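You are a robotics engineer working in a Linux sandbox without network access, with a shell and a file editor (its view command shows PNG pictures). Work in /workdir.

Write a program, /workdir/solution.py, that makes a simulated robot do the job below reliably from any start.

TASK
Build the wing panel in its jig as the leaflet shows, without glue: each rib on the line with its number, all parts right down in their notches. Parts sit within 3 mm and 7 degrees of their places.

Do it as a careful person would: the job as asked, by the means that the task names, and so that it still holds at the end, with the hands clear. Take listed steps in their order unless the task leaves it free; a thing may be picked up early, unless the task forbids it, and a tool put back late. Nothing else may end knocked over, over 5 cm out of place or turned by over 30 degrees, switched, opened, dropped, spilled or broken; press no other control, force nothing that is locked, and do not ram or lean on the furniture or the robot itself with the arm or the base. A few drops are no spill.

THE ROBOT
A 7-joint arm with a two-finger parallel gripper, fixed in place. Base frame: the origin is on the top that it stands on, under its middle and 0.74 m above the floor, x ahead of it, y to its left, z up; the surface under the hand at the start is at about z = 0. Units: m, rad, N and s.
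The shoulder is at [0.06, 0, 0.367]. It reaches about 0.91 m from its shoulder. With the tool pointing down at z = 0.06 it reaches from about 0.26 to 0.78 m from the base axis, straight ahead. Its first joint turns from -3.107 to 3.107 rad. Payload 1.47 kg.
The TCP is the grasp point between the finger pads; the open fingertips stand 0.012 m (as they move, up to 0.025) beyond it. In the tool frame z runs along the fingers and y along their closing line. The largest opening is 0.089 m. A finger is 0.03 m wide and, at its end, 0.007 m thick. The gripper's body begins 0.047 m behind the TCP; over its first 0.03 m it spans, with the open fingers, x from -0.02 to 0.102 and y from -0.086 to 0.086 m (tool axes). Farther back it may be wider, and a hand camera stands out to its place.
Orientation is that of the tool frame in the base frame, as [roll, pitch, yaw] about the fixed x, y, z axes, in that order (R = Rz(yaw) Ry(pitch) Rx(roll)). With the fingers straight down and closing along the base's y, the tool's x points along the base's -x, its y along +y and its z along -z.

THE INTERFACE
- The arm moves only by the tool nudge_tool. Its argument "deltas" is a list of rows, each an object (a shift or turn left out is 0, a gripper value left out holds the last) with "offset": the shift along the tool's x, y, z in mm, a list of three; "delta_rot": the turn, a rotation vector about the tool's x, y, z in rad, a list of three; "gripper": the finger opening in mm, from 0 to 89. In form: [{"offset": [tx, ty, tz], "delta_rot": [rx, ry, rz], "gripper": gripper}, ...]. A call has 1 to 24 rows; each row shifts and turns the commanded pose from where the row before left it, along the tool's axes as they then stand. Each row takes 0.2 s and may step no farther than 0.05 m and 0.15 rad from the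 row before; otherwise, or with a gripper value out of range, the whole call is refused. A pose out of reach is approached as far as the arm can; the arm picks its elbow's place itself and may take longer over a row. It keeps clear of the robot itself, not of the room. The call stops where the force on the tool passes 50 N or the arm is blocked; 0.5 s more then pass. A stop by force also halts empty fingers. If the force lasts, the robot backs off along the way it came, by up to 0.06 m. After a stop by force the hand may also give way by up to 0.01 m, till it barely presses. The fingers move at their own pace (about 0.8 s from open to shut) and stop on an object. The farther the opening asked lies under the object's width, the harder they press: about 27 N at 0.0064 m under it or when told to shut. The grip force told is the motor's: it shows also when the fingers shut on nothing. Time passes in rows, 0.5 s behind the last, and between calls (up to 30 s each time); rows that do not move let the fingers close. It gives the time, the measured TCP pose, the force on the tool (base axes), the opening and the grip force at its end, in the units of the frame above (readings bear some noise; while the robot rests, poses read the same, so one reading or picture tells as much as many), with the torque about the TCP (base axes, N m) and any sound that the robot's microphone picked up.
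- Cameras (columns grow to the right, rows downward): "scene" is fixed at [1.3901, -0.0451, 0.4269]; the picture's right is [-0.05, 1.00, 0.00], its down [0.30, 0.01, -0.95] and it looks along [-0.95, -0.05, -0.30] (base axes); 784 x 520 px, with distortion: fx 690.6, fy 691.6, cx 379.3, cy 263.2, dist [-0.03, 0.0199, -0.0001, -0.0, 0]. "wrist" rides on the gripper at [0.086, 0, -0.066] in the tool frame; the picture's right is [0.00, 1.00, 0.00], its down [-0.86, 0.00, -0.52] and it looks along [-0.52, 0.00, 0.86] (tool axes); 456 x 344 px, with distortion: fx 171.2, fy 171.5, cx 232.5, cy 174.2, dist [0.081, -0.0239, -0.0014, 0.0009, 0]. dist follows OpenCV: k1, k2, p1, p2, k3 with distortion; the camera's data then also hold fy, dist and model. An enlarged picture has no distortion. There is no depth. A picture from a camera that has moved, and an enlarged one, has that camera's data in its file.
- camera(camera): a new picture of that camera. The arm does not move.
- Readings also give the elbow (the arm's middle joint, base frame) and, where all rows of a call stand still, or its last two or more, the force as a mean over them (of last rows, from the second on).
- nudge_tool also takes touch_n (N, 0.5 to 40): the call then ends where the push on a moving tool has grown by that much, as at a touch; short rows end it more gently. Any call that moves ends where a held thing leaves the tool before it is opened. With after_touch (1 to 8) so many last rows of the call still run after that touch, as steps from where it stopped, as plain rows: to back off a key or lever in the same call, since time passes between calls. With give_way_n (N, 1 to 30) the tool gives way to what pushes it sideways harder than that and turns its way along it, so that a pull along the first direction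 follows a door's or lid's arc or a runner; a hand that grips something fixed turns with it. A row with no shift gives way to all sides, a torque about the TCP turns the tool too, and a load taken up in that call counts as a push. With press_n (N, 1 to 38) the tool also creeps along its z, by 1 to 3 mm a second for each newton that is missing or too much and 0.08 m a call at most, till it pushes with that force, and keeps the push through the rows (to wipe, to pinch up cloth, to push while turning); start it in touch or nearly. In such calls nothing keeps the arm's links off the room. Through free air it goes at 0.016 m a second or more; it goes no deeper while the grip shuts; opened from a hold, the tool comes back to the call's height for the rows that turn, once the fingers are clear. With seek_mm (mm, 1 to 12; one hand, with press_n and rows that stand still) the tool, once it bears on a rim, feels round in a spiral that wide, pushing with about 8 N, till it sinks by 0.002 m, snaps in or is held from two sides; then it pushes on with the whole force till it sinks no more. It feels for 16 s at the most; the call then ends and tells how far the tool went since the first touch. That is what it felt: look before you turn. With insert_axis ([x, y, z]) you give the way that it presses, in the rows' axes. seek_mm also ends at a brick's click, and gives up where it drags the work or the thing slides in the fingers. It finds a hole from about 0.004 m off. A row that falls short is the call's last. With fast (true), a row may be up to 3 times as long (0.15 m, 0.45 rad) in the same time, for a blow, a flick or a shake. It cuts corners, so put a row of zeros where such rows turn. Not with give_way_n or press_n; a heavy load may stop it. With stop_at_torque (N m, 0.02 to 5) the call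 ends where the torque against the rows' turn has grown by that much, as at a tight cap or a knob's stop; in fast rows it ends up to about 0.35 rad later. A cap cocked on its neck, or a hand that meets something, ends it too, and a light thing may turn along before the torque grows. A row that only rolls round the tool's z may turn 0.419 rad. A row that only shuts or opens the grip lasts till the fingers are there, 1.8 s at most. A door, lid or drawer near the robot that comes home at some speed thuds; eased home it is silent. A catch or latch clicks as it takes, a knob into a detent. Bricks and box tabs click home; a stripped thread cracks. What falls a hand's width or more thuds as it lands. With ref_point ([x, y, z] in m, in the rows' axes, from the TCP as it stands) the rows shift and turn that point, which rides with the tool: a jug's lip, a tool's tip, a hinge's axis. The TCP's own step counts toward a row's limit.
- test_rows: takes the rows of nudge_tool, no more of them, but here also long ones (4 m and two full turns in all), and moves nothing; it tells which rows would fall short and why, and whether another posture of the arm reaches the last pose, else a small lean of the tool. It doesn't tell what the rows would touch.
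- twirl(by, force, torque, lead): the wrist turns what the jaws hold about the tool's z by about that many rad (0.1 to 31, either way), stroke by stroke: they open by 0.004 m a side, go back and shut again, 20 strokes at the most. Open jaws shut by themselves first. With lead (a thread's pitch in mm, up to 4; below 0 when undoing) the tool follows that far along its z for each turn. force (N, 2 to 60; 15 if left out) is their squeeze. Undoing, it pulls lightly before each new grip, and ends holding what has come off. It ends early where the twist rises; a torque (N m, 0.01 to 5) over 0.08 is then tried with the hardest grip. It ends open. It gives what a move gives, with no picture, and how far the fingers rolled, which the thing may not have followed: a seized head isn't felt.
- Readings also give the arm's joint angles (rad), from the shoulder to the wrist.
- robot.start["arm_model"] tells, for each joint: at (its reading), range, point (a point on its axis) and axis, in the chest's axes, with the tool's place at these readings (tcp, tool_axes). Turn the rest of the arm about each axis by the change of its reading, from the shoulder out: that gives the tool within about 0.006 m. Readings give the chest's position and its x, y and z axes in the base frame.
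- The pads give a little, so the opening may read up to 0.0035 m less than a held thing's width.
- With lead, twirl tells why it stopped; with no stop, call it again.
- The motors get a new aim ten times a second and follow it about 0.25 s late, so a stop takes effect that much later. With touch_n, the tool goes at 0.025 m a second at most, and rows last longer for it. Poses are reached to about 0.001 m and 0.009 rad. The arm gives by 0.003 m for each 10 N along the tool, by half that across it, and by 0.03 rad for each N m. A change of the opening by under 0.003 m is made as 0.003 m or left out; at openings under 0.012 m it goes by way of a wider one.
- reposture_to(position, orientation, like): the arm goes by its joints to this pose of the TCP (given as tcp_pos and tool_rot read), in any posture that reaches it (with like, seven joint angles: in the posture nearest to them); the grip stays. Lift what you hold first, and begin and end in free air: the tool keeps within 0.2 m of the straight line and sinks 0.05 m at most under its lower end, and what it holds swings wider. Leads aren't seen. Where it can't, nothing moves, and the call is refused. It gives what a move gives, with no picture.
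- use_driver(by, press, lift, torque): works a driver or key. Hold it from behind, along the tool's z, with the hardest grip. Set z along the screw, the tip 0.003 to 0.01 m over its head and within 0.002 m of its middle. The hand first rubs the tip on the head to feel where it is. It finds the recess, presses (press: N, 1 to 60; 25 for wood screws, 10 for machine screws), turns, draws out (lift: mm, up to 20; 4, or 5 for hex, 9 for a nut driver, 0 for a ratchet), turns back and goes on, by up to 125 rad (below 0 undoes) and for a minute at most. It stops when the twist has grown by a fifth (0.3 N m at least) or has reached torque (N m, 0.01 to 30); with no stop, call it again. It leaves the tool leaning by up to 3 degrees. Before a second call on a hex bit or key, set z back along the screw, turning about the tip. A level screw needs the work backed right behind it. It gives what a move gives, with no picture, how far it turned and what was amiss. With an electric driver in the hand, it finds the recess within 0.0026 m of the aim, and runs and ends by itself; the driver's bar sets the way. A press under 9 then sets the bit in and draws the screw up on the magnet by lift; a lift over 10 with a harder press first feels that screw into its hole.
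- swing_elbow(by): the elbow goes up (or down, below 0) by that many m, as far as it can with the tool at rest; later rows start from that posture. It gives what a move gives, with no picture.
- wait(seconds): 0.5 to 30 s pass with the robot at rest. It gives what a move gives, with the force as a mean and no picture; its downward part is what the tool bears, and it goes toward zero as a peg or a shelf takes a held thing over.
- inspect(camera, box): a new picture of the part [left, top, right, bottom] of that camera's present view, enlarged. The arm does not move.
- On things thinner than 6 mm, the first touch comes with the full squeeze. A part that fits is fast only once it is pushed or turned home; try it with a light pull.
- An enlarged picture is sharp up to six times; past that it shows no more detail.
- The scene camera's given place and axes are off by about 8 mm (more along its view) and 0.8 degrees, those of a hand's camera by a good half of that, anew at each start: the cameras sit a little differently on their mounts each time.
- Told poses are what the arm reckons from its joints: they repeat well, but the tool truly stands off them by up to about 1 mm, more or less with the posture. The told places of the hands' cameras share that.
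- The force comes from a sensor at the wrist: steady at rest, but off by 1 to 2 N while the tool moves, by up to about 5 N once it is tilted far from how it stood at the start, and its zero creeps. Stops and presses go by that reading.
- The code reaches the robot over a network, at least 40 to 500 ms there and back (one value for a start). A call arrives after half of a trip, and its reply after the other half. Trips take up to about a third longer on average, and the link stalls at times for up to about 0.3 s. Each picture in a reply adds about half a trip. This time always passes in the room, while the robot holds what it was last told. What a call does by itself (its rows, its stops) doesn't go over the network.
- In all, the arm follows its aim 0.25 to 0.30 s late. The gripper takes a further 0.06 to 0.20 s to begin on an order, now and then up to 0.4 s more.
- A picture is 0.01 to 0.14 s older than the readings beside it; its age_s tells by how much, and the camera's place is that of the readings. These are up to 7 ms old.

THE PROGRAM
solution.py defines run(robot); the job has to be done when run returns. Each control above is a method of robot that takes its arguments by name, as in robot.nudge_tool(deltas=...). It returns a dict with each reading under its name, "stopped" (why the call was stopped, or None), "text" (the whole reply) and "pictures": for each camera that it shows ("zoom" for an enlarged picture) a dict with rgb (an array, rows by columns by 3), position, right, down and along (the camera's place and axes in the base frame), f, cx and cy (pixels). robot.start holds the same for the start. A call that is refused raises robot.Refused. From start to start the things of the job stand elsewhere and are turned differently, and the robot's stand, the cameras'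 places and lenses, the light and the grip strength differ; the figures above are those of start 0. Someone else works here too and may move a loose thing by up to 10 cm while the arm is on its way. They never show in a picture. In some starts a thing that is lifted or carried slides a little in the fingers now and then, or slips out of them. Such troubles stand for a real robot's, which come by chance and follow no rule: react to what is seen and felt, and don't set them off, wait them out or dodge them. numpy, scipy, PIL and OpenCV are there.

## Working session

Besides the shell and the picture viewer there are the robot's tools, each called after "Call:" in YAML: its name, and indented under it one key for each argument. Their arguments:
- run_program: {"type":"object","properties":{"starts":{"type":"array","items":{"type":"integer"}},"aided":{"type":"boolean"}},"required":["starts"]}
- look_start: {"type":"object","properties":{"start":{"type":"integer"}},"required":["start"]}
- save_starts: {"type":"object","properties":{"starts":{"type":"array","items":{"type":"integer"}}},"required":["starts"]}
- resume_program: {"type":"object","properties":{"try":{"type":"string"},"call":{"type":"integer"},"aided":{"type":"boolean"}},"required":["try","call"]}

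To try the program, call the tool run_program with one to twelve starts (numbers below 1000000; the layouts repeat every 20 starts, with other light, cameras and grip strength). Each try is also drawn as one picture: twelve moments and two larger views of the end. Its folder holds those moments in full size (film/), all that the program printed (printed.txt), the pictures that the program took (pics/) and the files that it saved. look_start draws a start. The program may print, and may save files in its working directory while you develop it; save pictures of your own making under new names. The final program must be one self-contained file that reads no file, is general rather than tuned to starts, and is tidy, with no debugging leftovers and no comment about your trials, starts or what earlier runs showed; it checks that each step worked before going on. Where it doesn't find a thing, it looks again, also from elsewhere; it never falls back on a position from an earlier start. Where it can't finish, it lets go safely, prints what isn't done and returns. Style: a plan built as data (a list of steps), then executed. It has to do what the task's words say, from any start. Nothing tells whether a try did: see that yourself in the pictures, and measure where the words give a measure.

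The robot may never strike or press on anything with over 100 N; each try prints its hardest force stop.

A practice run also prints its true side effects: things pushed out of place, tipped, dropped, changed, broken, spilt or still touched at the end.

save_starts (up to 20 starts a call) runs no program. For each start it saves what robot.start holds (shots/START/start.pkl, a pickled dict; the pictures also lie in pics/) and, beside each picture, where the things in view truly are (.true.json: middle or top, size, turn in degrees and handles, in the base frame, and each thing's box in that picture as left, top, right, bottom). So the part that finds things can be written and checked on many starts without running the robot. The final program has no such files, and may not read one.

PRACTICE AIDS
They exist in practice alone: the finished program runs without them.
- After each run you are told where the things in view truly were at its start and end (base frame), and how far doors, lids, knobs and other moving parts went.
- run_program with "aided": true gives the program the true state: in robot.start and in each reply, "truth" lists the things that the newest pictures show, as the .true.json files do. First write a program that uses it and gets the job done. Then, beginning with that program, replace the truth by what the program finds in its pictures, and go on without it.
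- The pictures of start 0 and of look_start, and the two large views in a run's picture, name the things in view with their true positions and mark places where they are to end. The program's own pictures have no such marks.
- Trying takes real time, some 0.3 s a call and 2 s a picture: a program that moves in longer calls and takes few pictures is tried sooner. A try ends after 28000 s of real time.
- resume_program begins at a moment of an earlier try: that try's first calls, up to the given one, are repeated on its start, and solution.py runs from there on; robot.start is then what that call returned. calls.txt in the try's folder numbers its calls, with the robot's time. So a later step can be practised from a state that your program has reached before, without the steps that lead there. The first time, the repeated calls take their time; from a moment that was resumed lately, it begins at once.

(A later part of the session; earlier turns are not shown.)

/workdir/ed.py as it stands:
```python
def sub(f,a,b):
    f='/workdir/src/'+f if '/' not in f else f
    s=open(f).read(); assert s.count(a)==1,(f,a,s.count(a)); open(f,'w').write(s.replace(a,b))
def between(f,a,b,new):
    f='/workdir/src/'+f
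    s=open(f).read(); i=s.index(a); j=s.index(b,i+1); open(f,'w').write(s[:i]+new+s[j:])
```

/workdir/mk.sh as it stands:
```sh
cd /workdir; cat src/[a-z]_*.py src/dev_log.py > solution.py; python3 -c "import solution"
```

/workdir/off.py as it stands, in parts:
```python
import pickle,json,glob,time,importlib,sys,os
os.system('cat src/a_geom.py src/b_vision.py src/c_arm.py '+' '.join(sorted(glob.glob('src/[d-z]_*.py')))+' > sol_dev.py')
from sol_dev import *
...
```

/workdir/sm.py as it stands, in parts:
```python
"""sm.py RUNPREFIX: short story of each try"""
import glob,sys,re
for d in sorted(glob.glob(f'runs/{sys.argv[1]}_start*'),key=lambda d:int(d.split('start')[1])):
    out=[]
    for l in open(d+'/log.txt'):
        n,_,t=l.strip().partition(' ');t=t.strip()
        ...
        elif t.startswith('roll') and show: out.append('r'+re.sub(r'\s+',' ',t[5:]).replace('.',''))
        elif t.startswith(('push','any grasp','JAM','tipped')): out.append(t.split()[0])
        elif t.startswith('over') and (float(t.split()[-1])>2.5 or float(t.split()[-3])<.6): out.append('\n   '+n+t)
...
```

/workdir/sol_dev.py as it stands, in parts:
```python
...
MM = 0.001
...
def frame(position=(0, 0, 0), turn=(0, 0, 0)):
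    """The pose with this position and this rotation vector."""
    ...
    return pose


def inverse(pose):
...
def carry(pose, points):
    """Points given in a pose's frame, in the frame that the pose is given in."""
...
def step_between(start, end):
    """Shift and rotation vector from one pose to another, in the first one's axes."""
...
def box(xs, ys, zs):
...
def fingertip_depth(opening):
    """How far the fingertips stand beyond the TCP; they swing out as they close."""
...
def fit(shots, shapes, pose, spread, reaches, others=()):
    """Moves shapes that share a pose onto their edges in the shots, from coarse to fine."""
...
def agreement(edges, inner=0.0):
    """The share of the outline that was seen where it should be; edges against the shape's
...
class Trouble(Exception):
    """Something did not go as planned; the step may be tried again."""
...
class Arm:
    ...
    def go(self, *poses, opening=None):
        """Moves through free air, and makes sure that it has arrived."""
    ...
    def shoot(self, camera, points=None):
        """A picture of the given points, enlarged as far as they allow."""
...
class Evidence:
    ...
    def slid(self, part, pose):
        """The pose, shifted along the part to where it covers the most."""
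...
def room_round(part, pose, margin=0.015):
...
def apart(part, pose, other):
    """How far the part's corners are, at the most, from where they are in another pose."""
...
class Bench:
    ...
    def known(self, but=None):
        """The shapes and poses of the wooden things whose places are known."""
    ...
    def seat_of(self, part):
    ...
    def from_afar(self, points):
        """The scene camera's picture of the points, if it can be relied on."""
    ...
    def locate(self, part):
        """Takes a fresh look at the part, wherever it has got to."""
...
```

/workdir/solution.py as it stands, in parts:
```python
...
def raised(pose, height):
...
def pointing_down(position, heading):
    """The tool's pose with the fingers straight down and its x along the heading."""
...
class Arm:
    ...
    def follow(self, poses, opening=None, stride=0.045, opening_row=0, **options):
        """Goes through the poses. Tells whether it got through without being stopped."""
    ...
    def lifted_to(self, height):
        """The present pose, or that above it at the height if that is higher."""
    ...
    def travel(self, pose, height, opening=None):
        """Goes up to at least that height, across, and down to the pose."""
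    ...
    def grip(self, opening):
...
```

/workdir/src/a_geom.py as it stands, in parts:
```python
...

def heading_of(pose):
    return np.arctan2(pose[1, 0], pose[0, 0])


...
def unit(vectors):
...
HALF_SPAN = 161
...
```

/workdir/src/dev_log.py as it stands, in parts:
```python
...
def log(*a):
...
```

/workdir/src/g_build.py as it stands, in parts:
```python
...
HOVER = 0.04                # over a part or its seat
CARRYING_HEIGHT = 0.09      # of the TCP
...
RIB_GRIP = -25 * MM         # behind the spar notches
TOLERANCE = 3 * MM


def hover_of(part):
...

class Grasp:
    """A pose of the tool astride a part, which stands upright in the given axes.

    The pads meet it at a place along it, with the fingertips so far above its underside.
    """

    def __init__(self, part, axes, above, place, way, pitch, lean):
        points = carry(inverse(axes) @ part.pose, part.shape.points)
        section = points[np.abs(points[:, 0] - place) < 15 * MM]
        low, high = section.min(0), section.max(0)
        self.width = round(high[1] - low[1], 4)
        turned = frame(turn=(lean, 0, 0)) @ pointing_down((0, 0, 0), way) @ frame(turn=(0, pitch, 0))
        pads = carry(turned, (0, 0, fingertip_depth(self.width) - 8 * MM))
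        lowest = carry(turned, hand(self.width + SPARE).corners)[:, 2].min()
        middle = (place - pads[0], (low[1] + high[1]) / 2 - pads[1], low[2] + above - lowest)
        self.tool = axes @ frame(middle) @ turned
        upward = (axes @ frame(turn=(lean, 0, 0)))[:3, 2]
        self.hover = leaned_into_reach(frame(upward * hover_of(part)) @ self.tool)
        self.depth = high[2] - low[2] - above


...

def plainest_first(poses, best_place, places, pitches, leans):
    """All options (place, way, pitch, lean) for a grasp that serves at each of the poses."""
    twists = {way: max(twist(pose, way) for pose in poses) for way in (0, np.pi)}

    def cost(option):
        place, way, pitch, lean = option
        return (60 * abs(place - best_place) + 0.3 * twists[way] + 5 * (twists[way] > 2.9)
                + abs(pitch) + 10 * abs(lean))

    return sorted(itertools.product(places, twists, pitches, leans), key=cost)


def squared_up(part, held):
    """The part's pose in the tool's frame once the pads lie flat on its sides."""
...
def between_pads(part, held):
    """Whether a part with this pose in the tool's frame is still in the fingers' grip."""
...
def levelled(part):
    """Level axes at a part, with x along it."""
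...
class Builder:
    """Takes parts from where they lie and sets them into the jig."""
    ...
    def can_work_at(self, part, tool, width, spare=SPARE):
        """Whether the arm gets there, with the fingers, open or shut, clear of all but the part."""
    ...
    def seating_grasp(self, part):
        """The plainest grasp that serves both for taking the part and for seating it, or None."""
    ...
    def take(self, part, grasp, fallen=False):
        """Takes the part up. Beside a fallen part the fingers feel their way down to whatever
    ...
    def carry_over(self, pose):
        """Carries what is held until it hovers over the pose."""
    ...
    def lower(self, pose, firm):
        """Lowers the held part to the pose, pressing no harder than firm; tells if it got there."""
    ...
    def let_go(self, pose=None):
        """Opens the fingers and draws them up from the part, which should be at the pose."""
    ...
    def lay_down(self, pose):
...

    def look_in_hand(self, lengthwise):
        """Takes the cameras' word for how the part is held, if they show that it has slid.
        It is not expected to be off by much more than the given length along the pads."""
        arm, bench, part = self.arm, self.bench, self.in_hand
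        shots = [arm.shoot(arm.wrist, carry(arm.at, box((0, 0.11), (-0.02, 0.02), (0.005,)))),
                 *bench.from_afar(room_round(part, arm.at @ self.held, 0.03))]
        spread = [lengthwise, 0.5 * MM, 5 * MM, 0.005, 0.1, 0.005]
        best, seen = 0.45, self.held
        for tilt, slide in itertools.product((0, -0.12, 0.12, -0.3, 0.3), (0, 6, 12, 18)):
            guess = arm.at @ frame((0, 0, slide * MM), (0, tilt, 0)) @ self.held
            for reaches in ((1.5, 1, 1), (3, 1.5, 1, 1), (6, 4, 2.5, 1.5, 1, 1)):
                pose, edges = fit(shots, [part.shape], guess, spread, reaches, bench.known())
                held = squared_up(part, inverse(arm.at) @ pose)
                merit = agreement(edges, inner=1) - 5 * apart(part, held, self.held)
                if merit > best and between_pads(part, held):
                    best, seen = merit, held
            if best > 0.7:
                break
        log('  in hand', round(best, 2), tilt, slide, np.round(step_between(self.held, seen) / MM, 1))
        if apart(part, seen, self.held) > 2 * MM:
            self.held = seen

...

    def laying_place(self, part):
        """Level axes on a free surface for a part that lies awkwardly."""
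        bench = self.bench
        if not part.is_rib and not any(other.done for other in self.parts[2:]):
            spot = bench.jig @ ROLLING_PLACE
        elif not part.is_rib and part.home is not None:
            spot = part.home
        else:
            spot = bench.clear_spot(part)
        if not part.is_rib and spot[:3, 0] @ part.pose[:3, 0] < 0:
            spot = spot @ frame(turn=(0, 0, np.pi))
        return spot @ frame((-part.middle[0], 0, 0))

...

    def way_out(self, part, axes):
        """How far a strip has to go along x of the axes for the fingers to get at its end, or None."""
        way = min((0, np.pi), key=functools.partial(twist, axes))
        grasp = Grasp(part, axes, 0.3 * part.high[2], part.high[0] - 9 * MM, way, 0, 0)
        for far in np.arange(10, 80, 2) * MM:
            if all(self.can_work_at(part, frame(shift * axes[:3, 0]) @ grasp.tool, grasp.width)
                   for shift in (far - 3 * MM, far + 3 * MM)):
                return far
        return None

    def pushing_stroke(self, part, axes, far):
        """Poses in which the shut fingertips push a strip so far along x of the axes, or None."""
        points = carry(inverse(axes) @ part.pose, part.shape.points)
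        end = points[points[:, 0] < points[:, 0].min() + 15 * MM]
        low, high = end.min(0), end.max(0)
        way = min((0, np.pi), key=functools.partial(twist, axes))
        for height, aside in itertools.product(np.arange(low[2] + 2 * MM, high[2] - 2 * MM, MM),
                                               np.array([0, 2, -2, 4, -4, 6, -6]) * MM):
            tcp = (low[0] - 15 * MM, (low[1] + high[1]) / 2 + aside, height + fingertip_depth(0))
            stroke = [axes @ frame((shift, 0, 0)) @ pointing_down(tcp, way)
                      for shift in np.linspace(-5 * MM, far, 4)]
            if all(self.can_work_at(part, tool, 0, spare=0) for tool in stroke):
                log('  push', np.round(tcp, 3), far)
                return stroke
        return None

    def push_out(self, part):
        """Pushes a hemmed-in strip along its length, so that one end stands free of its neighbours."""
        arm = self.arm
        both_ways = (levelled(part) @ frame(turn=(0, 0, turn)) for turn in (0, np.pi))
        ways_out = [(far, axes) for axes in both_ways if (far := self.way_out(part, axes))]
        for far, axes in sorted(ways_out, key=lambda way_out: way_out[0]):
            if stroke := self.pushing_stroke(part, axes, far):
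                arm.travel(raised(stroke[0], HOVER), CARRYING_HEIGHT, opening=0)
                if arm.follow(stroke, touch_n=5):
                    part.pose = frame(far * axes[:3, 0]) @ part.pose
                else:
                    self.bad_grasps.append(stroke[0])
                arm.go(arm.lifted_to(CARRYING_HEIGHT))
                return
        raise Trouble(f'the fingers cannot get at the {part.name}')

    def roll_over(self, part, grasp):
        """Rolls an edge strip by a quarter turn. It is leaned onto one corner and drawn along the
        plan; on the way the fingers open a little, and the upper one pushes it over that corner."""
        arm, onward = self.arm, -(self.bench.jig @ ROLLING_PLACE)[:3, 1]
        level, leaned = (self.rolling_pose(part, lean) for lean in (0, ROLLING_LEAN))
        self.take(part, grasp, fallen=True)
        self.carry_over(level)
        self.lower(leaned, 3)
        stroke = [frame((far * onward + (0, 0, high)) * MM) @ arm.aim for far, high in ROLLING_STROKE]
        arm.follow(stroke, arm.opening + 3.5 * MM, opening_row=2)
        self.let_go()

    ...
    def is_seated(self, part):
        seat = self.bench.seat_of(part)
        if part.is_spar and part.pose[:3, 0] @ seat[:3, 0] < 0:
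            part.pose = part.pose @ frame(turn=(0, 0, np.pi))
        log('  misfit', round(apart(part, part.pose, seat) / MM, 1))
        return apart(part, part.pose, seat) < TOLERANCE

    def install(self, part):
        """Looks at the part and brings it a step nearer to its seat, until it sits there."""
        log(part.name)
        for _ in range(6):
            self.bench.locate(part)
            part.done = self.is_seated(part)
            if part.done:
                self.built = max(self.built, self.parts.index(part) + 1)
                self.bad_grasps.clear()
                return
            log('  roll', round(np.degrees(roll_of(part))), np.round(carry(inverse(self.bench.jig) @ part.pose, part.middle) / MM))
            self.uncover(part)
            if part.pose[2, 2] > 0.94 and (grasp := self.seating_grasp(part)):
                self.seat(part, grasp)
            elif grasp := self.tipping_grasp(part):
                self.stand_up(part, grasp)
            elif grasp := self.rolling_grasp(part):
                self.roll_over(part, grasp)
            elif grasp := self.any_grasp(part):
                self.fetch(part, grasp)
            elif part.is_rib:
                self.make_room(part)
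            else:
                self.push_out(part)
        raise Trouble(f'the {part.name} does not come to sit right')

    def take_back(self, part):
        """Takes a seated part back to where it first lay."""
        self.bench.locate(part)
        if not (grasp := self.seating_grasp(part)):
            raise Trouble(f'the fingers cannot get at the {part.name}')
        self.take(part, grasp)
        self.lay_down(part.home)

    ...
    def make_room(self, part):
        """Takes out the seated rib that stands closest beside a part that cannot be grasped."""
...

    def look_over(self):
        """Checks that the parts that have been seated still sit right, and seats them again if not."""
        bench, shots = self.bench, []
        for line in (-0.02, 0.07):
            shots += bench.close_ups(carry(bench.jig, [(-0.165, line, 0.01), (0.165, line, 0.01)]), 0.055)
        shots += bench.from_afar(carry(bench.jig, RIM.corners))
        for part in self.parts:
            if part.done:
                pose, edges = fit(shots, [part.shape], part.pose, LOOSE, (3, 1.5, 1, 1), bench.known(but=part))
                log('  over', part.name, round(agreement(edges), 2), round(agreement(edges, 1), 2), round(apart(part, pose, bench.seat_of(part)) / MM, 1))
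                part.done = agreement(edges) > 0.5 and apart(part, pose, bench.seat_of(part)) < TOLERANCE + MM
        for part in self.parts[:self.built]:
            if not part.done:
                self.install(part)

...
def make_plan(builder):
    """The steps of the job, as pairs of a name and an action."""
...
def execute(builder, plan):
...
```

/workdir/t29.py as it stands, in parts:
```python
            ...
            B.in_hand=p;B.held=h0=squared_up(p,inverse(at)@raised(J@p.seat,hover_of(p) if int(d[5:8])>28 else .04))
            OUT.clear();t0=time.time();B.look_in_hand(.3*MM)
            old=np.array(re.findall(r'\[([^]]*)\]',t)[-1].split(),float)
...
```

```bash
cd /workdir && cat > e1.py <<'EOF'
from ed import *
between('g_build.py','    def look_in_hand','    def laying_place','''    def look_in_hand(self, wary):
        """Takes the cameras' word for how the part is held; if wary, only where it has plainly slid."""
        arm, bench, part = self.arm, self.bench, self.in_hand
        shots = [arm.shoot(arm.wrist, carry(arm.at, box((0, 0.11), (-0.02, 0.02), (0.005,)))),
                 *bench.from_afar(room_round(part, arm.at @ self.held, 0.03))]
        pads = frame((0, 0, fingertip_depth(part.width) - 4 * MM))
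        best, seen = 0.65 if wary else 0.55, self.held
        for tilt, slide in itertools.product((0, -0.12, 0.12, -0.3, 0.3), (0, 6, 12, 18)):
            guess = pads @ frame((0, 0, slide * MM), (0, tilt, 0)) @ inverse(pads) @ self.held
            for reaches in ((1.5, 1, 1), (3, 1.5, 1, 1), (6, 4, 2.5, 1.5, 1, 1)):
                pose, edges = fit(shots, [part.shape], arm.at @ guess, IN_HAND, reaches, bench.known())
                held = squared_up(part, inverse(arm.at) @ pose)
                merit = agreement(edges, inner=1) - 4 * apart(part, held, self.held)
                if merit > best and between_pads(part, held):
                    best, seen = merit, held
            if best > 0.7:
                break
        log('  in hand', round(best, 2), tilt, slide, np.round(step_between(self.held, seen) / MM, 1))
        if not wary or apart(part, seen, self.held) > 4.5 * MM:
            self.held = seen

    def seat(self, part, grasp):
        """Takes the part to its seat, presses it lightly home and lets go."""
        seat = self.bench.seat_of(part)
        self.take(part, grasp)
        for wary in (True, False, False):
            self.carry_over(seat)
            self.look_in_hand(wary)
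            if self.lower(seat, 13):
                self.let_go(seat)
                return
            log('  JAM')
        self.lay_down(self.taken_from)
        self.look_over()
        raise Trouble(f'the {part.name} met something on its way down')

''')
sub('g_build.py','''TOLERANCE = 3 * MM
''','''TOLERANCE = 3 * MM
IN_HAND = [MM, 0.5 * MM, 5 * MM, 0.005, 0.1, 0.005]        # how a held part may have slid
''')
EOF
python3 e1.py; sed -i 's/B.look_in_hand(.3\*MM)/B.look_in_hand(W)/; s/^OUT=\[\]/OUT=[];W=sys.argv.pop(1)=="1"/; s/ or OUT\[-1\].split()\[2\]==.0.45.//' t29.py; python3 t29.py 1 runs/032_start3[1245] runs/018_start16 runs/018_start18 runs/018_start21 > tmp/o1 & sleep 3; python3 t29.py 0 runs/032_start34 > tmp/o0; wait; cat tmp/o1; echo; cat tmp/o0; grep -B8 -A12 JAM runs/032_start32/log.txt | cut -c1-120
```

```text
032_start34 479 top spar old [ -6.  -12.6 145.9] new  0.73 0.12 6 [-0.1  0.   0.4  0.  38.6  0. ] 1.7
032_start34 532 top spar old [ -7.5 -21.4 206.4] new  0.65 0.3 18 [ 0. -0.  0. -0.  0. -0.] 3.2
032_start34 577 top spar old [-3.3  0.3 10.4] new  0.65 0.3 18 [ 0.  0.  0.  0.  0. -0.] 3.3
032_start34 602 top spar old [ -9.9 -17.3 184.3] new  0.65 0.3 18 [-0. -0.  0.  0. -0. -0.] 3.2
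032_start34 651 top spar old [-1.4  2.1 15.8] new  0.74 0.12 0 [-0.6  0.   1.7  0.  17.2 -0. ] 1.5
032_start34 674 top spar old [-10.  -23.9 180.6] new  0.65 0.3 18 [ 0.  0.  0.  0. -0. -0.] 3.2
032_start34 721 top spar old [-0.9 -7.9 99.5] new  0.73 0.12 6 [-0.3  0.   1.9  0.  33.7  0. ] 1.8
018_start16 180 rib 2 old [ -0.6  -2.5 139.4] new  0.65 0.3 18 [ 0.  0.  0.  0. -0.  0.] 3.3
018_start16 372 rib 8 old [-0.1 -2.9 26.3] new  0.78 0 0 [-0.6 -0.  -2.5  0.  30.2 -0. ] 0.2
018_start21 203 rib 2 old [-0.3 -3.2 -8.7] new  0.85 0 0 [-0.3 -0.  -3.1  0.  -2.7 -0. ] 0.2

032_start34 105 lower spar old [-2.4  1.3  1.4] new  0.71 -0.12 0 [ 0.4 -0.   0.5 -0.  -3.2 -0. ] 0.6
032_start34 167 lower spar old [-1.9  1.9 -3.7] new  0.71 0 0 [-0.2 -0.   1.1 -0.  -5.  -0. ] 0.1
032_start34 252 rib 1 old [-1.5 -1.   8.1] new  0.73 -0.12 0 [-1.6  0.  -1.5  0.   7.3  0. ] 0.8
032_start34 278 rib 2 old [-0.1  1.3 -3.5] new  0.79 -0.12 0 [-1.3 -0.   0.9  0.  -3.7 -0. ] 0.9
032_start34 303 rib 3 old [-0.3 -0.   1.3] new  0.8 0 0 [ 0.6  0.   0.4 -0.   6.   0. ] 0.2
032_start34 327 rib 4 old [ 0.9 -0.9  2.3] new  0.87 0 0 [ 0.2 -0.  -0.3  0.  -1.2 -0. ] 0.2
032_start34 351 rib 5 old [ 0.5  1.  -1.8] new  0.77 0 0 [ 0.4  0.   0.2  0.  -2.6  0. ] 0.2
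032_start34 375 rib 6 old [ 1.3 -0.  -1. ] new  0.76 0.12 0 [ 1.4 -0.  -0.2  0.  -1.6 -0. ] 1.9
032_start34 401 rib 7 old [ 0.8  2.  -7.8] new  0.64 0.3 18 [ 0.8 -0.   2.6  0.  -8.1 -0. ] 4.2
032_start34 427 rib 8 old [ 2.2  1.5 -4. ] new  0.58 0.3 18 [ 0.4 -0.   0.9 -0.  -1.4 -0. ] 4.4
032_start34 479 top spar old [ -6.  -12.6 145.9] new  0.73 0.12 6 [-0.1  0.   0.4  0.  38.6  0. ] 1.9
032_start34 532 top spar old [ -7.5 -21.4 206.4] new  0.55 0.3 18 [ 0. -0.  0. -0.  0. -0.] 3.4
032_start34 577 top spar old [-3.3  0.3 10.4] new  0.62 0.3 18 [-0.6  0.   2.1  0.  36.2 -0. ] 3.3
032_start34 602 top spar old [ -9.9 -17.3 184.3] new  0.55 0.3 18 [-0. -0.  0.  0. -0. -0.] 3.4
032_start34 651 top spar old [-1.4  2.1 15.8] new  0.74 0.12 0 [-0.6  0.   1.7  0.  17.2 -0. ] 1.6
032_start34 674 top spar old [-10.  -23.9 180.6] new  0.55 0.3 18 [ 0.  0.  0.  0. -0. -0.] 3.2
032_start34 721 top spar old [-0.9 -7.9 99.5] new  0.73 0.12 6 [-0.3  0.   1.9  0.  33.7  0. ] 1.7
[288]   hover 1.0 [ 0.5  0.1  0.1 -0.   0.1  0.8]
[290]   shut 0.0039 [-1.1 -0.3  1.   3.   8.5  3.9] [-0.5 -0.4  0.2]
[294]   in hand 0.75 0 0 [ 0.4 -0.  -0.1  0.  -0.9 -0. ]
[296]     ~ nudge_tool stopped in row 15: the force on the tool changed by as much as was asked; the commanded pose now 
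[296]   ease [1.3 0.3 7.3] [-0.5  0.1  1.8]
[297]   ease [1.1 0.1 7. ] [-0.5  0.4  5.3]
[298]   ease [1.2 0.  6.7] [-1.8  1.7 11.8]
[299]   ease [ 1.2 -0.1  5.8] [-2.5  0.  14.5]
[300]   JAM
[303]   in hand 0.69 0.3 18 [  0.6  -0.    1.8   0.  -39.5  -0. ]
[305]     ~ nudge_tool stopped in row 14: the force on the tool changed by as much as was asked; the commanded pose now 
[305]   ease [ 0.3 -0.5  5.9] [-0.1 -0.5  0.1]
[306]   ease [ 0.3 -0.2  4.3] [-0.8 -2.5  1.4]
[307]   ease [ 0.1 -0.4  2.2] [-0.4 -1.4  1.1]
[308]   ease [-0.  -0.5  0.4] [-0.3 -1.   0.5]
[309]   ease [ 0.4 -0.4 -0.2] [-1.5  0.5  7.4]
[317]   refit rib 6 [1.   1.   0.38] [ 0.4  0.7 -0.7  0.4 -1.3  2.5]
[317]   misfit 1.1
[317] rib 7
[321]   refit rib 7 [0.93 1.  ] [ 0.7  3.1  0.4  9.7 -1.8 14.2]
[321]   misfit 164.8
```

```bash
cd /workdir && cat > e1.py <<'EOF'
from ed import *
sub('g_build.py','''    def roll_over(self, part, grasp):''','''    def drag_out(self, part):
        """Presses on one end of a strip that lies on the bench, and draws it away from the jig."""
        arm, jig, axes = self.arm, self.bench.jig, levelled(part)
        if axes[:3, 1] @ (axes - jig)[:3, 3] < 0:
            axes = axes @ frame(turn=(0, 0, np.pi))
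        points = carry(inverse(axes) @ part.pose, part.shape.points)
        for place in sorted((-0.13, 0.13), key=lambda x: carry(inverse(jig) @ axes, (x, 0, 0))[1]):
            section = points[np.abs(points[:, 0] - place) < 15 * MM]
            tcp = (place, section[:, 1].min() + 9 * MM, section[:, 2].max() + fingertip_depth(0))
            stroke = [axes @ frame((0, shift, 0)) @ pointing_down(tcp, easier_way(axes))
                      for shift in (0, 22 * MM)]
            if all(self.can_work_at(part, tool, 0, spare=0) for tool in stroke):
                log('  drag', np.round(tcp, 3))
                arm.travel(raised(stroke[0], HOVER), CARRYING_HEIGHT, opening=0)
                arm.follow(stroke[:1], touch_n=3)
                arm.follow([frame(22 * MM * axes[:3, 1]) @ arm.aim], stride=0.002, press_n=4)
                part.pose, part.left_at, arm.aim = None, stroke[0][:3, 3], arm.at
                arm.go(arm.lifted_to(CARRYING_HEIGHT))
                return
        self.push_out(part)

    def roll_over(self, part, grasp):''')
sub('g_build.py','''                self.make_room(part)
            else:''','''                self.make_room(part)
            elif carry(part.pose, part.shape.corners)[:, 2].min() < 3 * MM:
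                self.drag_out(part)
            else:''')
sub('g_build.py','''        way = min((0, np.pi), key=functools.partial(twist, axes))
        grasp = Grasp(part, axes, 0.3 * part.high[2], part.high[0] - 9 * MM, way, 0, 0)''','''        grasp = Grasp(part, axes, 0.3 * part.high[2], part.high[0] - 9 * MM, easier_way(axes), 0, 0)''')
sub('g_build.py','''        way = min((0, np.pi), key=functools.partial(twist, axes))
        for height, aside''','''        for height, aside''')
sub('g_build.py','''pointing_down(tcp, way)
                      for shift in np.linspace''','''pointing_down(tcp, easier_way(axes))
                      for shift in np.linspace''')
sub('g_build.py','''def plainest_first(''','''def easier_way(pose):
    return min((0, np.pi), key=functools.partial(twist, pose))


def plainest_first(''')
EOF
python3 e1.py; cat > mkgap.sh <<'EOF'
cd /workdir; sh mk.sh; cat >> solution.py <<'EOT'
_seat=Builder.seat;_GAP=set()
def seat(self,part,grasp):
    if part.name in _GAP or part.name=='leading edge' and int(self.bench.jig[0,3]*1e6)%2: return _seat(self,part,grasp)
    _GAP.add(part.name)
    rng=np.random.default_rng(int(abs(self.bench.jig[0,3])*1e7)+len(_GAP))
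    self.take(part,grasp)
    self.carry_over(self.bench.jig@frame((0,-rng.uniform(61+part.width*500,76)*MM,-.015))@frame(turn=(0,0,np.pi*(self.taken_from[:3,0]@self.bench.jig[:3,0]<0))))
    self.arm.grip(self.arm.opening+.009);self.arm.grip(0);log('DROPPED at',np.round(self.arm.at[:3,3],3))
    raise Trouble('dropped on purpose')
Builder.seat=seat
def _run(robot): b=Builder(robot);plan=make_plan(b);execute(b,plan[:6])
EOT
python3 -c "import solution"
EOF
sh mkgap.sh; sed -i "s/'push','any grasp'/'push','drag','any grasp'/" sm.py
```

```text
(no output)
```

Call:
run_program:
  starts: [0,5,14,15]

```text
start 0: the program ran to its end; ended at 352 s after 233 calls; force stops 0; side effects: none; picture: runs/033_start0/film.png
truly, at the start (base frame, m): leading edge middle [0.612, -0.005, 0.019], turned 135.0 degrees; trailing edge middle [0.536, -0.081, 0.018], turned 135.0 degrees; spruce spar middle [0.587, -0.031, 0.016], turned 135.0 degrees; spruce spar middle [0.561, -0.056, 0.016], turned 135.0 degrees; wing rib middle [0.616, -0.374, 0.019], turned 132.0 degrees; wing rib middle [0.296, 0.087, 0.019], turned 157.0 degrees; wing rib middle [0.643, -0.396, 0.019], turned 132.0 degrees; wing rib middle [0.577, -0.318, 0.019], turned 132.0 degrees; wing rib middle [0.237, 0.121, 0.019], turned 157.0 degrees; wing rib middle [0.604, -0.339, 0.019], turned 132.0 degrees; wing rib middle [0.333, 0.087, 0.019], turned 157.0 degrees; wing rib middle [0.272, 0.116, 0.019], turned 157.0 degrees; leaflet middle [0.272, -0.337, 0.133], turned 138.0 degrees
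truly, at the end (base frame, m): leading edge middle [0.476, -0.111, 0.019], turned 135.0 degrees; trailing edge middle [0.379, -0.208, 0.018], turned 127.0 degrees; spruce spar middle [0.583, -0.027, 0.016], turned 139.0 degrees; spruce spar middle [0.445, -0.141, 0.016], turned 135.0 degrees; wing rib middle [0.616, -0.374, 0.019], turned 132.0 degrees; wing rib middle [0.296, 0.087, 0.019], turned 157.0 degrees; wing rib middle [0.643, -0.396, 0.019], turned 132.0 degrees; wing rib middle [0.577, -0.318, 0.019], turned 132.0 degrees; wing rib middle [0.237, 0.121, 0.019], turned 157.0 degrees; wing rib middle [0.604, -0.339, 0.019], turned 132.0 degrees; wing rib middle [0.333, 0.087, 0.019], turned 157.0 degrees; wing rib middle [0.272, 0.116, 0.019], turned 157.0 degrees; leaflet middle [0.272, -0.337, 0.133], turned 138.0 degrees; rib holder middle [0.618, -0.349, 0.007], turned 132.0 degrees; stick rest middle [0.573, -0.039, 0.006], turned 138.0 degrees; rib holder middle [0.287, 0.107, 0.007], turned 157.0 degrees
Trying to seat the lower spar: dropped on purpose.
Trying to seat the trailing edge: dropped on purpose.
The wing panel is built.

start 5: the program ran to its end; ended at 433 s after 306 calls; force stops 0; side effects: none; picture: runs/033_start5/film.png
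truly, at the start (base frame, m): leading edge middle [0.576, 0.027, 0.019], turned 133.0 degrees; trailing edge middle [0.497, -0.047, 0.018], turned 133.0 degrees; spruce spar middle [0.55, 0.002, 0.016], turned 133.0 degrees; spruce spar middle [0.524, -0.022, 0.016], turned 133.0 degrees; wing rib middle [0.641, -0.348, 0.019], turned 135.0 degrees; wing rib middle [0.303, 0.118, 0.019], turned 111.0 degrees; wing rib middle [0.669, -0.368, 0.019], turned 135.0 degrees; wing rib middle [0.599, -0.294, 0.019], turned 135.0 degrees; wing rib middle [0.288, 0.185, 0.019], turned 111.0 degrees; wing rib middle [0.628, -0.314, 0.019], turned 135.0 degrees; wing rib middle [0.329, 0.092, 0.019], turned 111.0 degrees; wing rib middle [0.308, 0.157, 0.019], turned 111.0 degrees; leaflet middle [0.225, -0.371, 0.133], turned 136.0 degrees; stick rest middle [0.537, -0.01, 0.006], turned 133.0 degrees; rib holder middle [0.642, -0.323, 0.007], turned 135.0 degrees
truly, at the end (base frame, m): leading edge middle [0.475, -0.111, 0.019], turned 135.0 degrees; trailing edge middle [0.379, -0.208, 0.018], turned 127.0 degrees; spruce spar middle [0.55, 0.004, 0.016], turned 134.0 degrees; spruce spar middle [0.446, -0.141, 0.016], turned 135.0 degrees; wing rib middle [0.641, -0.348, 0.019], turned 135.0 degrees; wing rib middle [0.303, 0.118, 0.019], turned 111.0 degrees; wing rib middle [0.669, -0.368, 0.019], turned 135.0 degrees; wing rib middle [0.599, -0.294, 0.019], turned 135.0 degrees; wing rib middle [0.288, 0.185, 0.019], turned 111.0 degrees; wing rib middle [0.628, -0.314, 0.019], turned 135.0 degrees; wing rib middle [0.329, 0.092, 0.019], turned 111.0 degrees; wing rib middle [0.308, 0.157, 0.019], turned 111.0 degrees; leaflet middle [0.225, -0.371, 0.133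], turned 136.0 degrees; stick rest middle [0.539, -0.005, 0.006], turned 136.0 degrees; rib holder middle [0.642, -0.323, 0.007], turned 135.0 degrees; glue bottle middle [0.403, -0.615, 0.088], turned 155.0 degrees
Trying to seat the leading edge: dropped on purpose.
Trying to seat the lower spar: dropped on purpose.
Trying to seat the trailing edge: dropped on purpose.
The wing panel is built.

start 14: the program ran to its end; ended at 207 s after 135 calls; force stops 0; side effects: none; picture: runs/033_start14/film.png
truly, at the start (base frame, m): leading edge middle [0.492, -0.024, 0.019], turned 135.0 degrees; trailing edge middle [0.415, -0.1, 0.018], turned 135.0 degrees; spruce spar middle [0.466, -0.049, 0.016], turned 135.0 degrees; spruce spar middle [0.44, -0.074, 0.016], turned 135.0 degrees; wing rib middle [0.547, -0.373, 0.019], turned 137.0 degrees; wing rib middle [0.243, 0.1, 0.019], turned 141.0 degrees; wing rib middle [0.576, -0.392, 0.019], turned 137.0 degrees; wing rib middle [0.504, -0.319, 0.019], turned 137.0 degrees; wing rib middle [0.196, 0.15, 0.019], turned 141.0 degrees; wing rib middle [0.532, -0.339, 0.019], turned 137.0 degrees; wing rib middle [0.279, 0.09, 0.019], turned 141.0 degrees; wing rib middle [0.228, 0.135, 0.019], turned 141.0 degrees; leaflet middle [0.136, -0.392, 0.133], turned 121.0 degrees; glue bottle middle [0.297, -0.65, 0.088], turned 155.0 degrees
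truly, at the end (base frame, m): leading edge middle [0.369, -0.146, 0.019], turned 135.0 degrees; trailing edge middle [0.415, -0.1, 0.018], turned 135.0 degrees; spruce spar middle [0.466, -0.049, 0.016], turned 135.0 degrees; spruce spar middle [0.392, -0.124, 0.004], turned 135.0 degrees; wing rib middle [0.547, -0.373, 0.019], turned 137.0 degrees; wing rib middle [0.243, 0.1, 0.019], turned 141.0 degrees; wing rib middle [0.576, -0.392, 0.019], turned 137.0 degrees; wing rib middle [0.504, -0.319, 0.019], turned 137.0 degrees; wing rib middle [0.196, 0.15, 0.019], turned 141.0 degrees; wing rib middle [0.532, -0.339, 0.019], turned 137.0 degrees; wing rib middle [0.279, 0.09, 0.019], turned 141.0 degrees; wing rib middle [0.228, 0.135, 0.019], turned 141.0 degrees; stick rest middle [0.453, -0.062, 0.006], turned 135.0 degrees; leaflet middle [0.136, -0.392, 0.133], turned 121.0 degrees; rib holder middle [0.547, -0.348, 0.007], turned 137.0 degrees; rib holder middle [0.239, 0.123, 0.007], turned 141.0 degrees
Trying to seat the lower spar: dropped on purpose.
Trying to seat the lower spar: the fingers cannot get at the lower spar.
Trying to seat the lower spar: the fingers cannot get at the lower spar.
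Trying to seat the lower spar: the fingers cannot get at the lower spar.
Trying to seat the lower spar: the fingers cannot get at the lower spar.
Not done: seat the lower spar; seat the trailing edge; look the strips over.

start 15: the program ran to its end; ended at 543 s after 313 calls; force stops 0; side effects: none; picture: runs/033_start15/film.png
truly, at the start (base frame, m): leading edge middle [0.667, -0.06, 0.019], turned 136.0 degrees; trailing edge middle [0.592, -0.138, 0.018], turned 136.0 degrees; spruce spar middle [0.642, -0.086, 0.016], turned 136.0 degrees; spruce spar middle [0.617, -0.112, 0.016], turned 136.0 degrees; wing rib middle [0.628, -0.438, 0.019], turned 141.0 degrees; wing rib middle [0.244, -0.005, 0.019], turned 102.0 degrees; wing rib middle [0.658, -0.455, 0.019], turned 141.0 degrees; wing rib middle [0.581, -0.388, 0.019], turned 141.0 degrees; wing rib middle [0.239, 0.064, 0.019], turned 102.0 degrees; wing rib middle [0.611, -0.405, 0.019], turned 141.0 degrees; wing rib middle [0.266, -0.035, 0.019], turned 102.0 degrees; wing rib middle [0.255, 0.032, 0.019], turned 102.0 degrees; stick rest middle [0.63, -0.099, 0.006], turned 136.0 degrees; rib holder middle [0.256, 0.015, 0.007], turned 102.0 degrees; leaflet middle [0.29, -0.376, 0.133], turned 131.0 degrees
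truly, at the end (base frame, m): leading edge middle [0.511, -0.146, 0.019], turned 135.0 degrees; trailing edge middle [0.414, -0.244, 0.018], turned 127.0 degrees; spruce spar middle [0.642, -0.085, 0.016], turned 137.0 degrees; spruce spar middle [0.481, -0.176, 0.016], turned 135.0 degrees; wing rib middle [0.628, -0.438, 0.019], turned 141.0 degrees; wing rib middle [0.244, -0.005, 0.019], turned 102.0 degrees; wing rib middle [0.658, -0.455, 0.019], turned 141.0 degrees; wing rib middle [0.581, -0.388, 0.019], turned 141.0 degrees; wing rib middle [0.239, 0.064, 0.019], turned 102.0 degrees; wing rib middle [0.611, -0.405, 0.019], turned 141.0 degrees; wing rib middle [0.266, -0.035, 0.019], turned 102.0 degrees; wing rib middle [0.255, 0.032, 0.019], turned 102.0 degrees; leaflet middle [0.29, -0.376, 0.133], turned 131.0 degrees; rib holder middle [0.627, -0.413, 0.007], turned 141.0 degrees; stick rest middle [0.632, -0.097, 0.006], turned 136.0 degrees; rib holder middle [0.256, 0.015, 0.007], turned 102.0 degrees
Trying to seat the leading edge: dropped on purpose.
Trying to seat the lower spar: dropped on purpose.
Trying to seat the trailing edge: dropped on purpose.
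The wing panel is built.
```

```bash
cd /workdir && python3 sm.py 033; grep -A12 DROPPED runs/033_start14/log.txt | cut -c1-150
```

```text
runs/033_start0 
   [95] lower spar DROP z0.054 r1 [ -0 -65 -8] push r1 [-52 -65 -8] any r0 [-0 71 4] OK 
   [173] trailing edge DROP z0.054 r1 [ 0 -71 -6] drag r1 [ -0 -87 -6] OK 
   => The wing panel is built.
runs/033_start5 
   [89] leading edge DROP z0.054 r0 [ -0 -77 -5] push r0 [ 62 -78 -5] any r0 [-1 71 7] OK 
   [166] lower spar DROP z0.054 r1 [ -1 -71 -8] push r1 [ 56 -71 -8] any r0 [-0 71 4] OK 
   [247] trailing edge DROP z0.053 r1 [ -1 -71 -7] drag r2 [ -3 -89 -6] OK 
   => The wing panel is built.
runs/033_start14 
   [103] lower spar DROP z0.055 r1 [ 0 -74 -8] [112]!the fingers cannot get at the lower spar r1 [ -0 -74 -8] [119]!the fingers cannot get at the lower spar r2 [ 0 -74 -8] [126]!the fingers cannot get at the lower spar r1 [ -0 -74 -8] [133]!the fingers cannot get at the lower spar 
   => Not done: seat the lower spar; seat the trailing edge; look the strips over.
runs/033_start15 r-1 [ -50 -214 7] 
   [78] leading edge DROP z0.056 r0 [ -1 -73 -5] drag r0 [ -1 -73 -5] drag r0 [ -2 -87 -5] any r0 [-0 73 7] OK 
   [181] lower spar DROP z0.054 r1 [ 0 -71 -8] drag r1 [ 0 -78 -8] drag r1 [ 64 -88 -8] OK 
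   [254] trailing edge DROP z0.051 r1 [ 0 -71 -6] drag r2 [ -2 -89 -6] OK 
   => The wing panel is built.
[103] DROPPED at [ 0.392 -0.123  0.055]
[103] TROUBLE dropped on purpose
[104] lower spar
[112]        | lower spar 15668 0.99 0.99 [-0.    0.01  1.  ] 135
[112]   identify [ 0.393 -0.121  0.018] lower spar 0.99
[112]   misfit 75.5
[112]   roll 1 [  0. -74.  -8.]
[112] TROUBLE the fingers cannot get at the lower spar
[113] lower spar
[119]        | lower spar 17148 0.99 0.99 [-0.    0.02  1.  ] 135 | lower spar 17148 0.99 0.99 [-0.    0.02  1.  ] 135 | lower spar 15860 0.69 0.48 [-
[119]   refit lower spar [0.99 0.99 1.   1.  ] [-0.3  0.2  0.3  8.6  0.  -0.4]
[119]   misfit 75.3
[119]   roll 1 [ -0. -74.  -8.]
```

```bash
cd /workdir && cat > e1.py <<'EOF'
from ed import *
between('g_build.py','    def way_out(self','    def roll_over','''    def way_out(self, part, axes):
        """How far a strip has to go along x of the axes for the fingers to get at its end, or None."""
        grasp = Grasp(part, axes, 0.3 * part.high[2], part.high[0] - 9 * MM, easier_way(axes), 0, 0)
        for far in np.arange(10, 80, 2) * MM:
            if all(self.can_work_at(part, frame(shift * axes[:3, 0]) @ grasp.tool, grasp.width)
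                   for shift in (far - 3 * MM, far + 3 * MM)):
                return far
        return None

    def pushing_stroke(self, part):
        """Poses in which the shut fingertips push a hemmed-in strip along its length, until one
        end stands free of its neighbours; or None."""
        both_ways = [] if part.is_rib else [levelled(part), half_turned(levelled(part))]
        ways_out = [(far, axes) for axes in both_ways if (far := self.way_out(part, axes))]
        for far, axes in sorted(ways_out, key=lambda way_out: way_out[0]):
            low, high = section_of(part, axes, -HALF_SPAN * MM)
            for height, aside in itertools.product(np.arange(low[2] + 2 * MM, high[2] - 2 * MM, MM),
                                                   np.array([0, 2, -2, 4, -4, 6, -6]) * MM):
                tips = (low[0] - 15 * MM, (low[1] + high[1]) / 2 + aside, height)
                stroke = [fingertips_at(axes, tips + np.array([shift, 0, 0]))
                          for shift in np.linspace(-5 * MM, far, 4)]
                if all(self.can_work_at(part, tool, 0, spare=0) for tool in stroke):
                    log('  push', np.round(tips, 3), far)
                    return stroke
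        return None

    def push_out(self, part, stroke):
        arm = self.arm
        arm.travel(raised(stroke[0], HOVER), CARRYING_HEIGHT, opening=0)
        if arm.follow(stroke, touch_n=5):
            way = (stroke[-1] - stroke[0])[:3, 3]
            part.pose = frame(way - 5 * MM * unit(way)) @ part.pose
        else:
            self.bad_grasps.append(stroke[0])
        arm.go(arm.lifted_to(CARRYING_HEIGHT))

    def dragging_stroke(self, part):
        """Poses in which the shut fingertips, pressed on one end of a strip that lies on the bench,
        draw it away from the jig; or None."""
        if part.is_rib or carry(part.pose, part.shape.corners)[:, 2].min() > 3 * MM:
            return None
        jig, axes = self.bench.jig, levelled(part)
        if axes[:3, 1] @ (axes - jig)[:3, 3] < 0:
            axes = half_turned(axes)
        for place in sorted((-0.13, 0.13), key=lambda x: carry(inverse(jig) @ axes, (x, 0, 0))[1]):
            low, high = section_of(part, axes, place)
            stroke = [fingertips_at(axes, (place, low[1] + aside * MM, high[2])) for aside in (9, 31)]
            if all(self.can_work_at(part, tool, 0, spare=0) for tool in stroke):
                log('  drag', place)
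                return stroke
        return None

    def drag_out(self, part, stroke):
        arm = self.arm
        arm.travel(raised(stroke[0], HOVER), CARRYING_HEIGHT, opening=0)
        arm.follow([raised(stroke[0], -2 * MM)], touch_n=3)
        arm.follow([stroke[1] @ inverse(stroke[0]) @ arm.aim], stride=0.002, press_n=4)
        part.pose, part.left_at, arm.aim = None, arm.at[:3, 3], arm.at
        arm.go(arm.lifted_to(CARRYING_HEIGHT))

''')
between('g_build.py','            elif part.is_rib:\n                self.make_room','        raise Trouble(f\'the {part.name} does not come','''            elif stroke := self.dragging_stroke(part):
                self.drag_out(part, stroke)
            elif stroke := self.pushing_stroke(part):
                self.push_out(part, stroke)
            else:
                self.make_room(part)
''')
between('g_build.py','    def take_back','    def look_over','''    def take_away(self, part, place):
        """Takes an upright part to a place where one of its kind has lain before."""
        self.bench.locate(part)
        if not (grasp := self.seating_grasp(part)):
            raise Trouble(f'the fingers cannot get at the {part.name}')
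        if place[:3, 0] @ part.pose[:3, 0] < 0 and not part.is_rib:
            place = half_turned(place)
        self.take(part, grasp)
        self.lay_down(place)

    def uncover(self, part):
        """Takes off the parts that were built over this one."""
        for later in self.parts[:self.parts.index(part):-1]:
            if later.done and not (later.is_rib and part.is_rib):
                self.take_away(later, later.home)

    def make_room(self, part):
        """Takes away the closest neighbour of a part that cannot be grasped: a seated rib to its
        holder, a loose strip to the place that the part has left."""
        def gap(other):
            return np.abs(carry(inverse(other.pose) @ part.pose, part.shape.points)[:, 1]).min()

        neighbours = [other for other in self.parts if other.pose is not None and other is not part
                      and other.is_rib == other.done == part.is_rib and gap(other) < 0.04]
        if not neighbours or part.home is None:
            raise Trouble(f'the fingers cannot get at the {part.name}')
        closest = min(neighbours, key=gap)
        log('  room', closest.name)
        self.take_away(closest, closest.home if part.is_rib else part.home)

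''')
sub('g_build.py','''        points = carry(inverse(axes) @ part.pose, part.shape.points)
        section = points[np.abs(points[:, 0] - place) < 15 * MM]
        low, high = section.min(0), section.max(0)
        self.width''','''        low, high = section_of(part, axes, place)
        self.width''')
sub('g_build.py','''class Grasp:''','''def section_of(part, axes, place):
    """The bounds, in the axes, of the piece of the part that the pads cover at a place along it."""
    points = carry(inverse(axes) @ part.pose, part.shape.points)
    section = points[np.abs(points[:, 0] - place) < 15 * MM]
    return section.min(0), section.max(0)


class Grasp:''')
sub('g_build.py','''def plainest_first(''','''def fingertips_at(axes, place):
    """The tool's pose with the shut fingertips at a place in the axes, lined up with them."""
    return raised(axes @ pointing_down(place, easier_way(axes)), fingertip_depth(0))


def plainest_first(''')
sub('g_build.py',"spot = spot @ frame(turn=(0, 0, np.pi))","spot = half_turned(spot)")
sub('g_build.py',"part.pose = part.pose @ frame(turn=(0, 0, np.pi))","part.pose = half_turned(part.pose)")
sub('a_geom.py','''def heading_of(pose):''','''def half_turned(pose):
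    return pose @ frame(turn=(0, 0, np.pi))


def heading_of(pose):''')
EOF
python3 e1.py; sed -i "s/'push','drag'/'push','room','drag'/" sm.py; sh mkgap.sh; grep -n "home" src/*.py
```

```text
src/a_geom.py:243:        self.home = None            # its pose before it was first taken
src/g_build.py:224:        part.home = part.pose if part.home is None else part.home
src/g_build.py:295:        """Takes the part to its seat, presses it lightly home and lets go."""
src/g_build.py:314:        elif not part.is_rib and part.home is not None:
src/g_build.py:315:            spot = part.home
src/g_build.py:471:                self.take_away(later, later.home)
src/g_build.py:481:        if not neighbours or part.home is None:
src/g_build.py:485:        self.take_away(closest, closest.home if part.is_rib else part.home)
```

```bash
cd /workdir && python3 - <<'EOF'
from ed import *
sub('g_build.py','for later in self.parts[:self.parts.index(part):-1]:','for later in self.parts[:max(self.parts.index(part), 2):-1]:')
EOF
sh mkgap.sh
```

```text
(no output)
```

Call:
run_program:
  starts: [14,8,11]

```text
start 14: the program ran to its end; ended at 442 s after 287 calls; force stops 1, the hardest at 50 N; side effects: none; picture: runs/034_start14/film.png
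truly, at the start (base frame, m): leading edge middle [0.492, -0.024, 0.019], turned 135.0 degrees; trailing edge middle [0.415, -0.1, 0.018], turned 135.0 degrees; spruce spar middle [0.466, -0.049, 0.016], turned 135.0 degrees; spruce spar middle [0.44, -0.074, 0.016], turned 135.0 degrees; wing rib middle [0.547, -0.373, 0.019], turned 137.0 degrees; wing rib middle [0.243, 0.1, 0.019], turned 141.0 degrees; wing rib middle [0.576, -0.392, 0.019], turned 137.0 degrees; wing rib middle [0.504, -0.319, 0.019], turned 137.0 degrees; wing rib middle [0.196, 0.15, 0.019], turned 141.0 degrees; wing rib middle [0.532, -0.339, 0.019], turned 137.0 degrees; wing rib middle [0.279, 0.09, 0.019], turned 141.0 degrees; wing rib middle [0.228, 0.135, 0.019], turned 141.0 degrees; leaflet middle [0.136, -0.392, 0.133], turned 121.0 degrees; glue bottle middle [0.297, -0.65, 0.088], turned 155.0 degrees
truly, at the end (base frame, m): leading edge middle [0.369, -0.147, 0.019], turned 135.0 degrees; trailing edge middle [0.272, -0.244, 0.018], turned 127.0 degrees; spruce spar middle [0.459, -0.051, 0.016], turned 137.0 degrees; spruce spar middle [0.34, -0.177, 0.016], turned 135.0 degrees; wing rib middle [0.547, -0.373, 0.019], turned 137.0 degrees; wing rib middle [0.243, 0.1, 0.019], turned 141.0 degrees; wing rib middle [0.576, -0.392, 0.019], turned 137.0 degrees; wing rib middle [0.504, -0.319, 0.019], turned 137.0 degrees; wing rib middle [0.196, 0.15, 0.019], turned 141.0 degrees; wing rib middle [0.532, -0.339, 0.019], turned 137.0 degrees; wing rib middle [0.279, 0.09, 0.019], turned 141.0 degrees; wing rib middle [0.228, 0.135, 0.019], turned 141.0 degrees; leaflet middle [0.136, -0.392, 0.133], turned 121.0 degrees; stick rest middle [0.45, -0.065, 0.006], turned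 135.0 degrees; rib holder middle [0.547, -0.348, 0.007], turned 137.0 degrees; glue bottle middle [0.297, -0.65, 0.088], turned 155.0 degrees
Trying to seat the lower spar: dropped on purpose.
Trying to seat the trailing edge: dropped on purpose.
The wing panel is built.

start 8: the program ran to its end; ended at 403 s after 270 calls; force stops 0; side effects: none; picture: runs/034_start8/film.png
truly, at the start (base frame, m): leading edge middle [0.631, -0.041, 0.019], turned 135.0 degrees; trailing edge middle [0.555, -0.117, 0.018], turned 135.0 degrees; spruce spar middle [0.606, -0.066, 0.016], turned 135.0 degrees; spruce spar middle [0.58, -0.092, 0.016], turned 135.0 degrees; wing rib middle [0.678, -0.388, 0.019], turned 136.0 degrees; wing rib middle [0.244, -0.025, 0.019], turned 131.0 degrees; wing rib middle [0.707, -0.408, 0.019], turned 136.0 degrees; wing rib middle [0.635, -0.334, 0.019], turned 136.0 degrees; wing rib middle [0.206, 0.032, 0.019], turned 131.0 degrees; wing rib middle [0.664, -0.354, 0.019], turned 136.0 degrees; wing rib middle [0.277, -0.042, 0.019], turned 131.0 degrees; wing rib middle [0.235, 0.012, 0.019], turned 131.0 degrees; stick rest middle [0.593, -0.079, 0.006], turned 135.0 degrees; rib holder middle [0.244, -0.003, 0.007], turned 131.0 degrees; leaflet middle [0.302, -0.36, 0.133], turned 134.0 degrees
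truly, at the end (base frame, m): leading edge middle [0.511, -0.147, 0.019], turned 135.0 degrees; trailing edge middle [0.413, -0.243, 0.018], turned 127.0 degrees; spruce spar middle [0.611, -0.063, 0.016], turned 133.0 degrees; spruce spar middle [0.48, -0.177, 0.016], turned 135.0 degrees; wing rib middle [0.678, -0.388, 0.019], turned 136.0 degrees; wing rib middle [0.244, -0.025, 0.019], turned 131.0 degrees; wing rib middle [0.707, -0.408, 0.019], turned 136.0 degrees; wing rib middle [0.635, -0.334, 0.019], turned 136.0 degrees; wing rib middle [0.206, 0.032, 0.019], turned 131.0 degrees; wing rib middle [0.664, -0.354, 0.019], turned 136.0 degrees; wing rib middle [0.277, -0.042, 0.019], turned 131.0 degrees; wing rib middle [0.235, 0.012, 0.019], turned 131.0 degrees; leaflet middle [0.302, -0.36, 0.133], turned 134.0 degrees; stick rest middle [0.598, -0.076, 0.006], turned 133.0 degrees; rib holder middle [0.244, -0.003, 0.007], turned 131.0 degrees; rib holder middle [0.679, -0.363, 0.007], turned 136.0 degrees
Trying to seat the lower spar: dropped on purpose.
Trying to seat the trailing edge: dropped on purpose.
The wing panel is built.

start 11: the program ran to its end; ended at 341 s after 240 calls; force stops 0; side effects: none; picture: runs/034_start11/film.png
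truly, at the start (base frame, m): leading edge middle [0.636, -0.032, 0.019], turned 132.0 degrees; trailing edge middle [0.556, -0.104, 0.018], turned 132.0 degrees; spruce spar middle [0.609, -0.056, 0.016], turned 132.0 degrees; spruce spar middle [0.583, -0.08, 0.016], turned 132.0 degrees; wing rib middle [0.682, -0.389, 0.019], turned 135.0 degrees; wing rib middle [0.28, 0.004, 0.019], turned 127.0 degrees; wing rib middle [0.71, -0.409, 0.019], turned 135.0 degrees; wing rib middle [0.64, -0.334, 0.019], turned 135.0 degrees; wing rib middle [0.246, 0.064, 0.019], turned 127.0 degrees; wing rib middle [0.668, -0.354, 0.019], turned 135.0 degrees; wing rib middle [0.312, -0.014, 0.019], turned 127.0 degrees; wing rib middle [0.273, 0.042, 0.019], turned 127.0 degrees; stick rest middle [0.596, -0.068, 0.006], turned 132.0 degrees; rib holder middle [0.282, 0.027, 0.007], turned 127.0 degrees
truly, at the end (base frame, m): leading edge middle [0.511, -0.147, 0.019], turned 135.0 degrees; trailing edge middle [0.414, -0.243, 0.018], turned 127.0 degrees; spruce spar middle [0.608, -0.055, 0.016], turned 134.0 degrees; spruce spar middle [0.481, -0.176, 0.016], turned 135.0 degrees; wing rib middle [0.682, -0.389, 0.019], turned 135.0 degrees; wing rib middle [0.28, 0.004, 0.019], turned 127.0 degrees; wing rib middle [0.71, -0.409, 0.019], turned 135.0 degrees; wing rib middle [0.64, -0.334, 0.019], turned 135.0 degrees; wing rib middle [0.246, 0.064, 0.019], turned 127.0 degrees; wing rib middle [0.668, -0.354, 0.019], turned 135.0 degrees; wing rib middle [0.312, -0.014, 0.019], turned 127.0 degrees; wing rib middle [0.273, 0.042, 0.019], turned 127.0 degrees; leaflet middle [0.249, -0.394, 0.133], turned 131.0 degrees; stick rest middle [0.598, -0.066, 0.006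], turned 133.0 degrees; rib holder middle [0.683, -0.364, 0.007], turned 135.0 degrees; rib holder middle [0.282, 0.027, 0.007], turned 127.0 degrees
Trying to seat the lower spar: dropped on purpose.
Trying to seat the trailing edge: dropped on purpose.
The wing panel is built.
```

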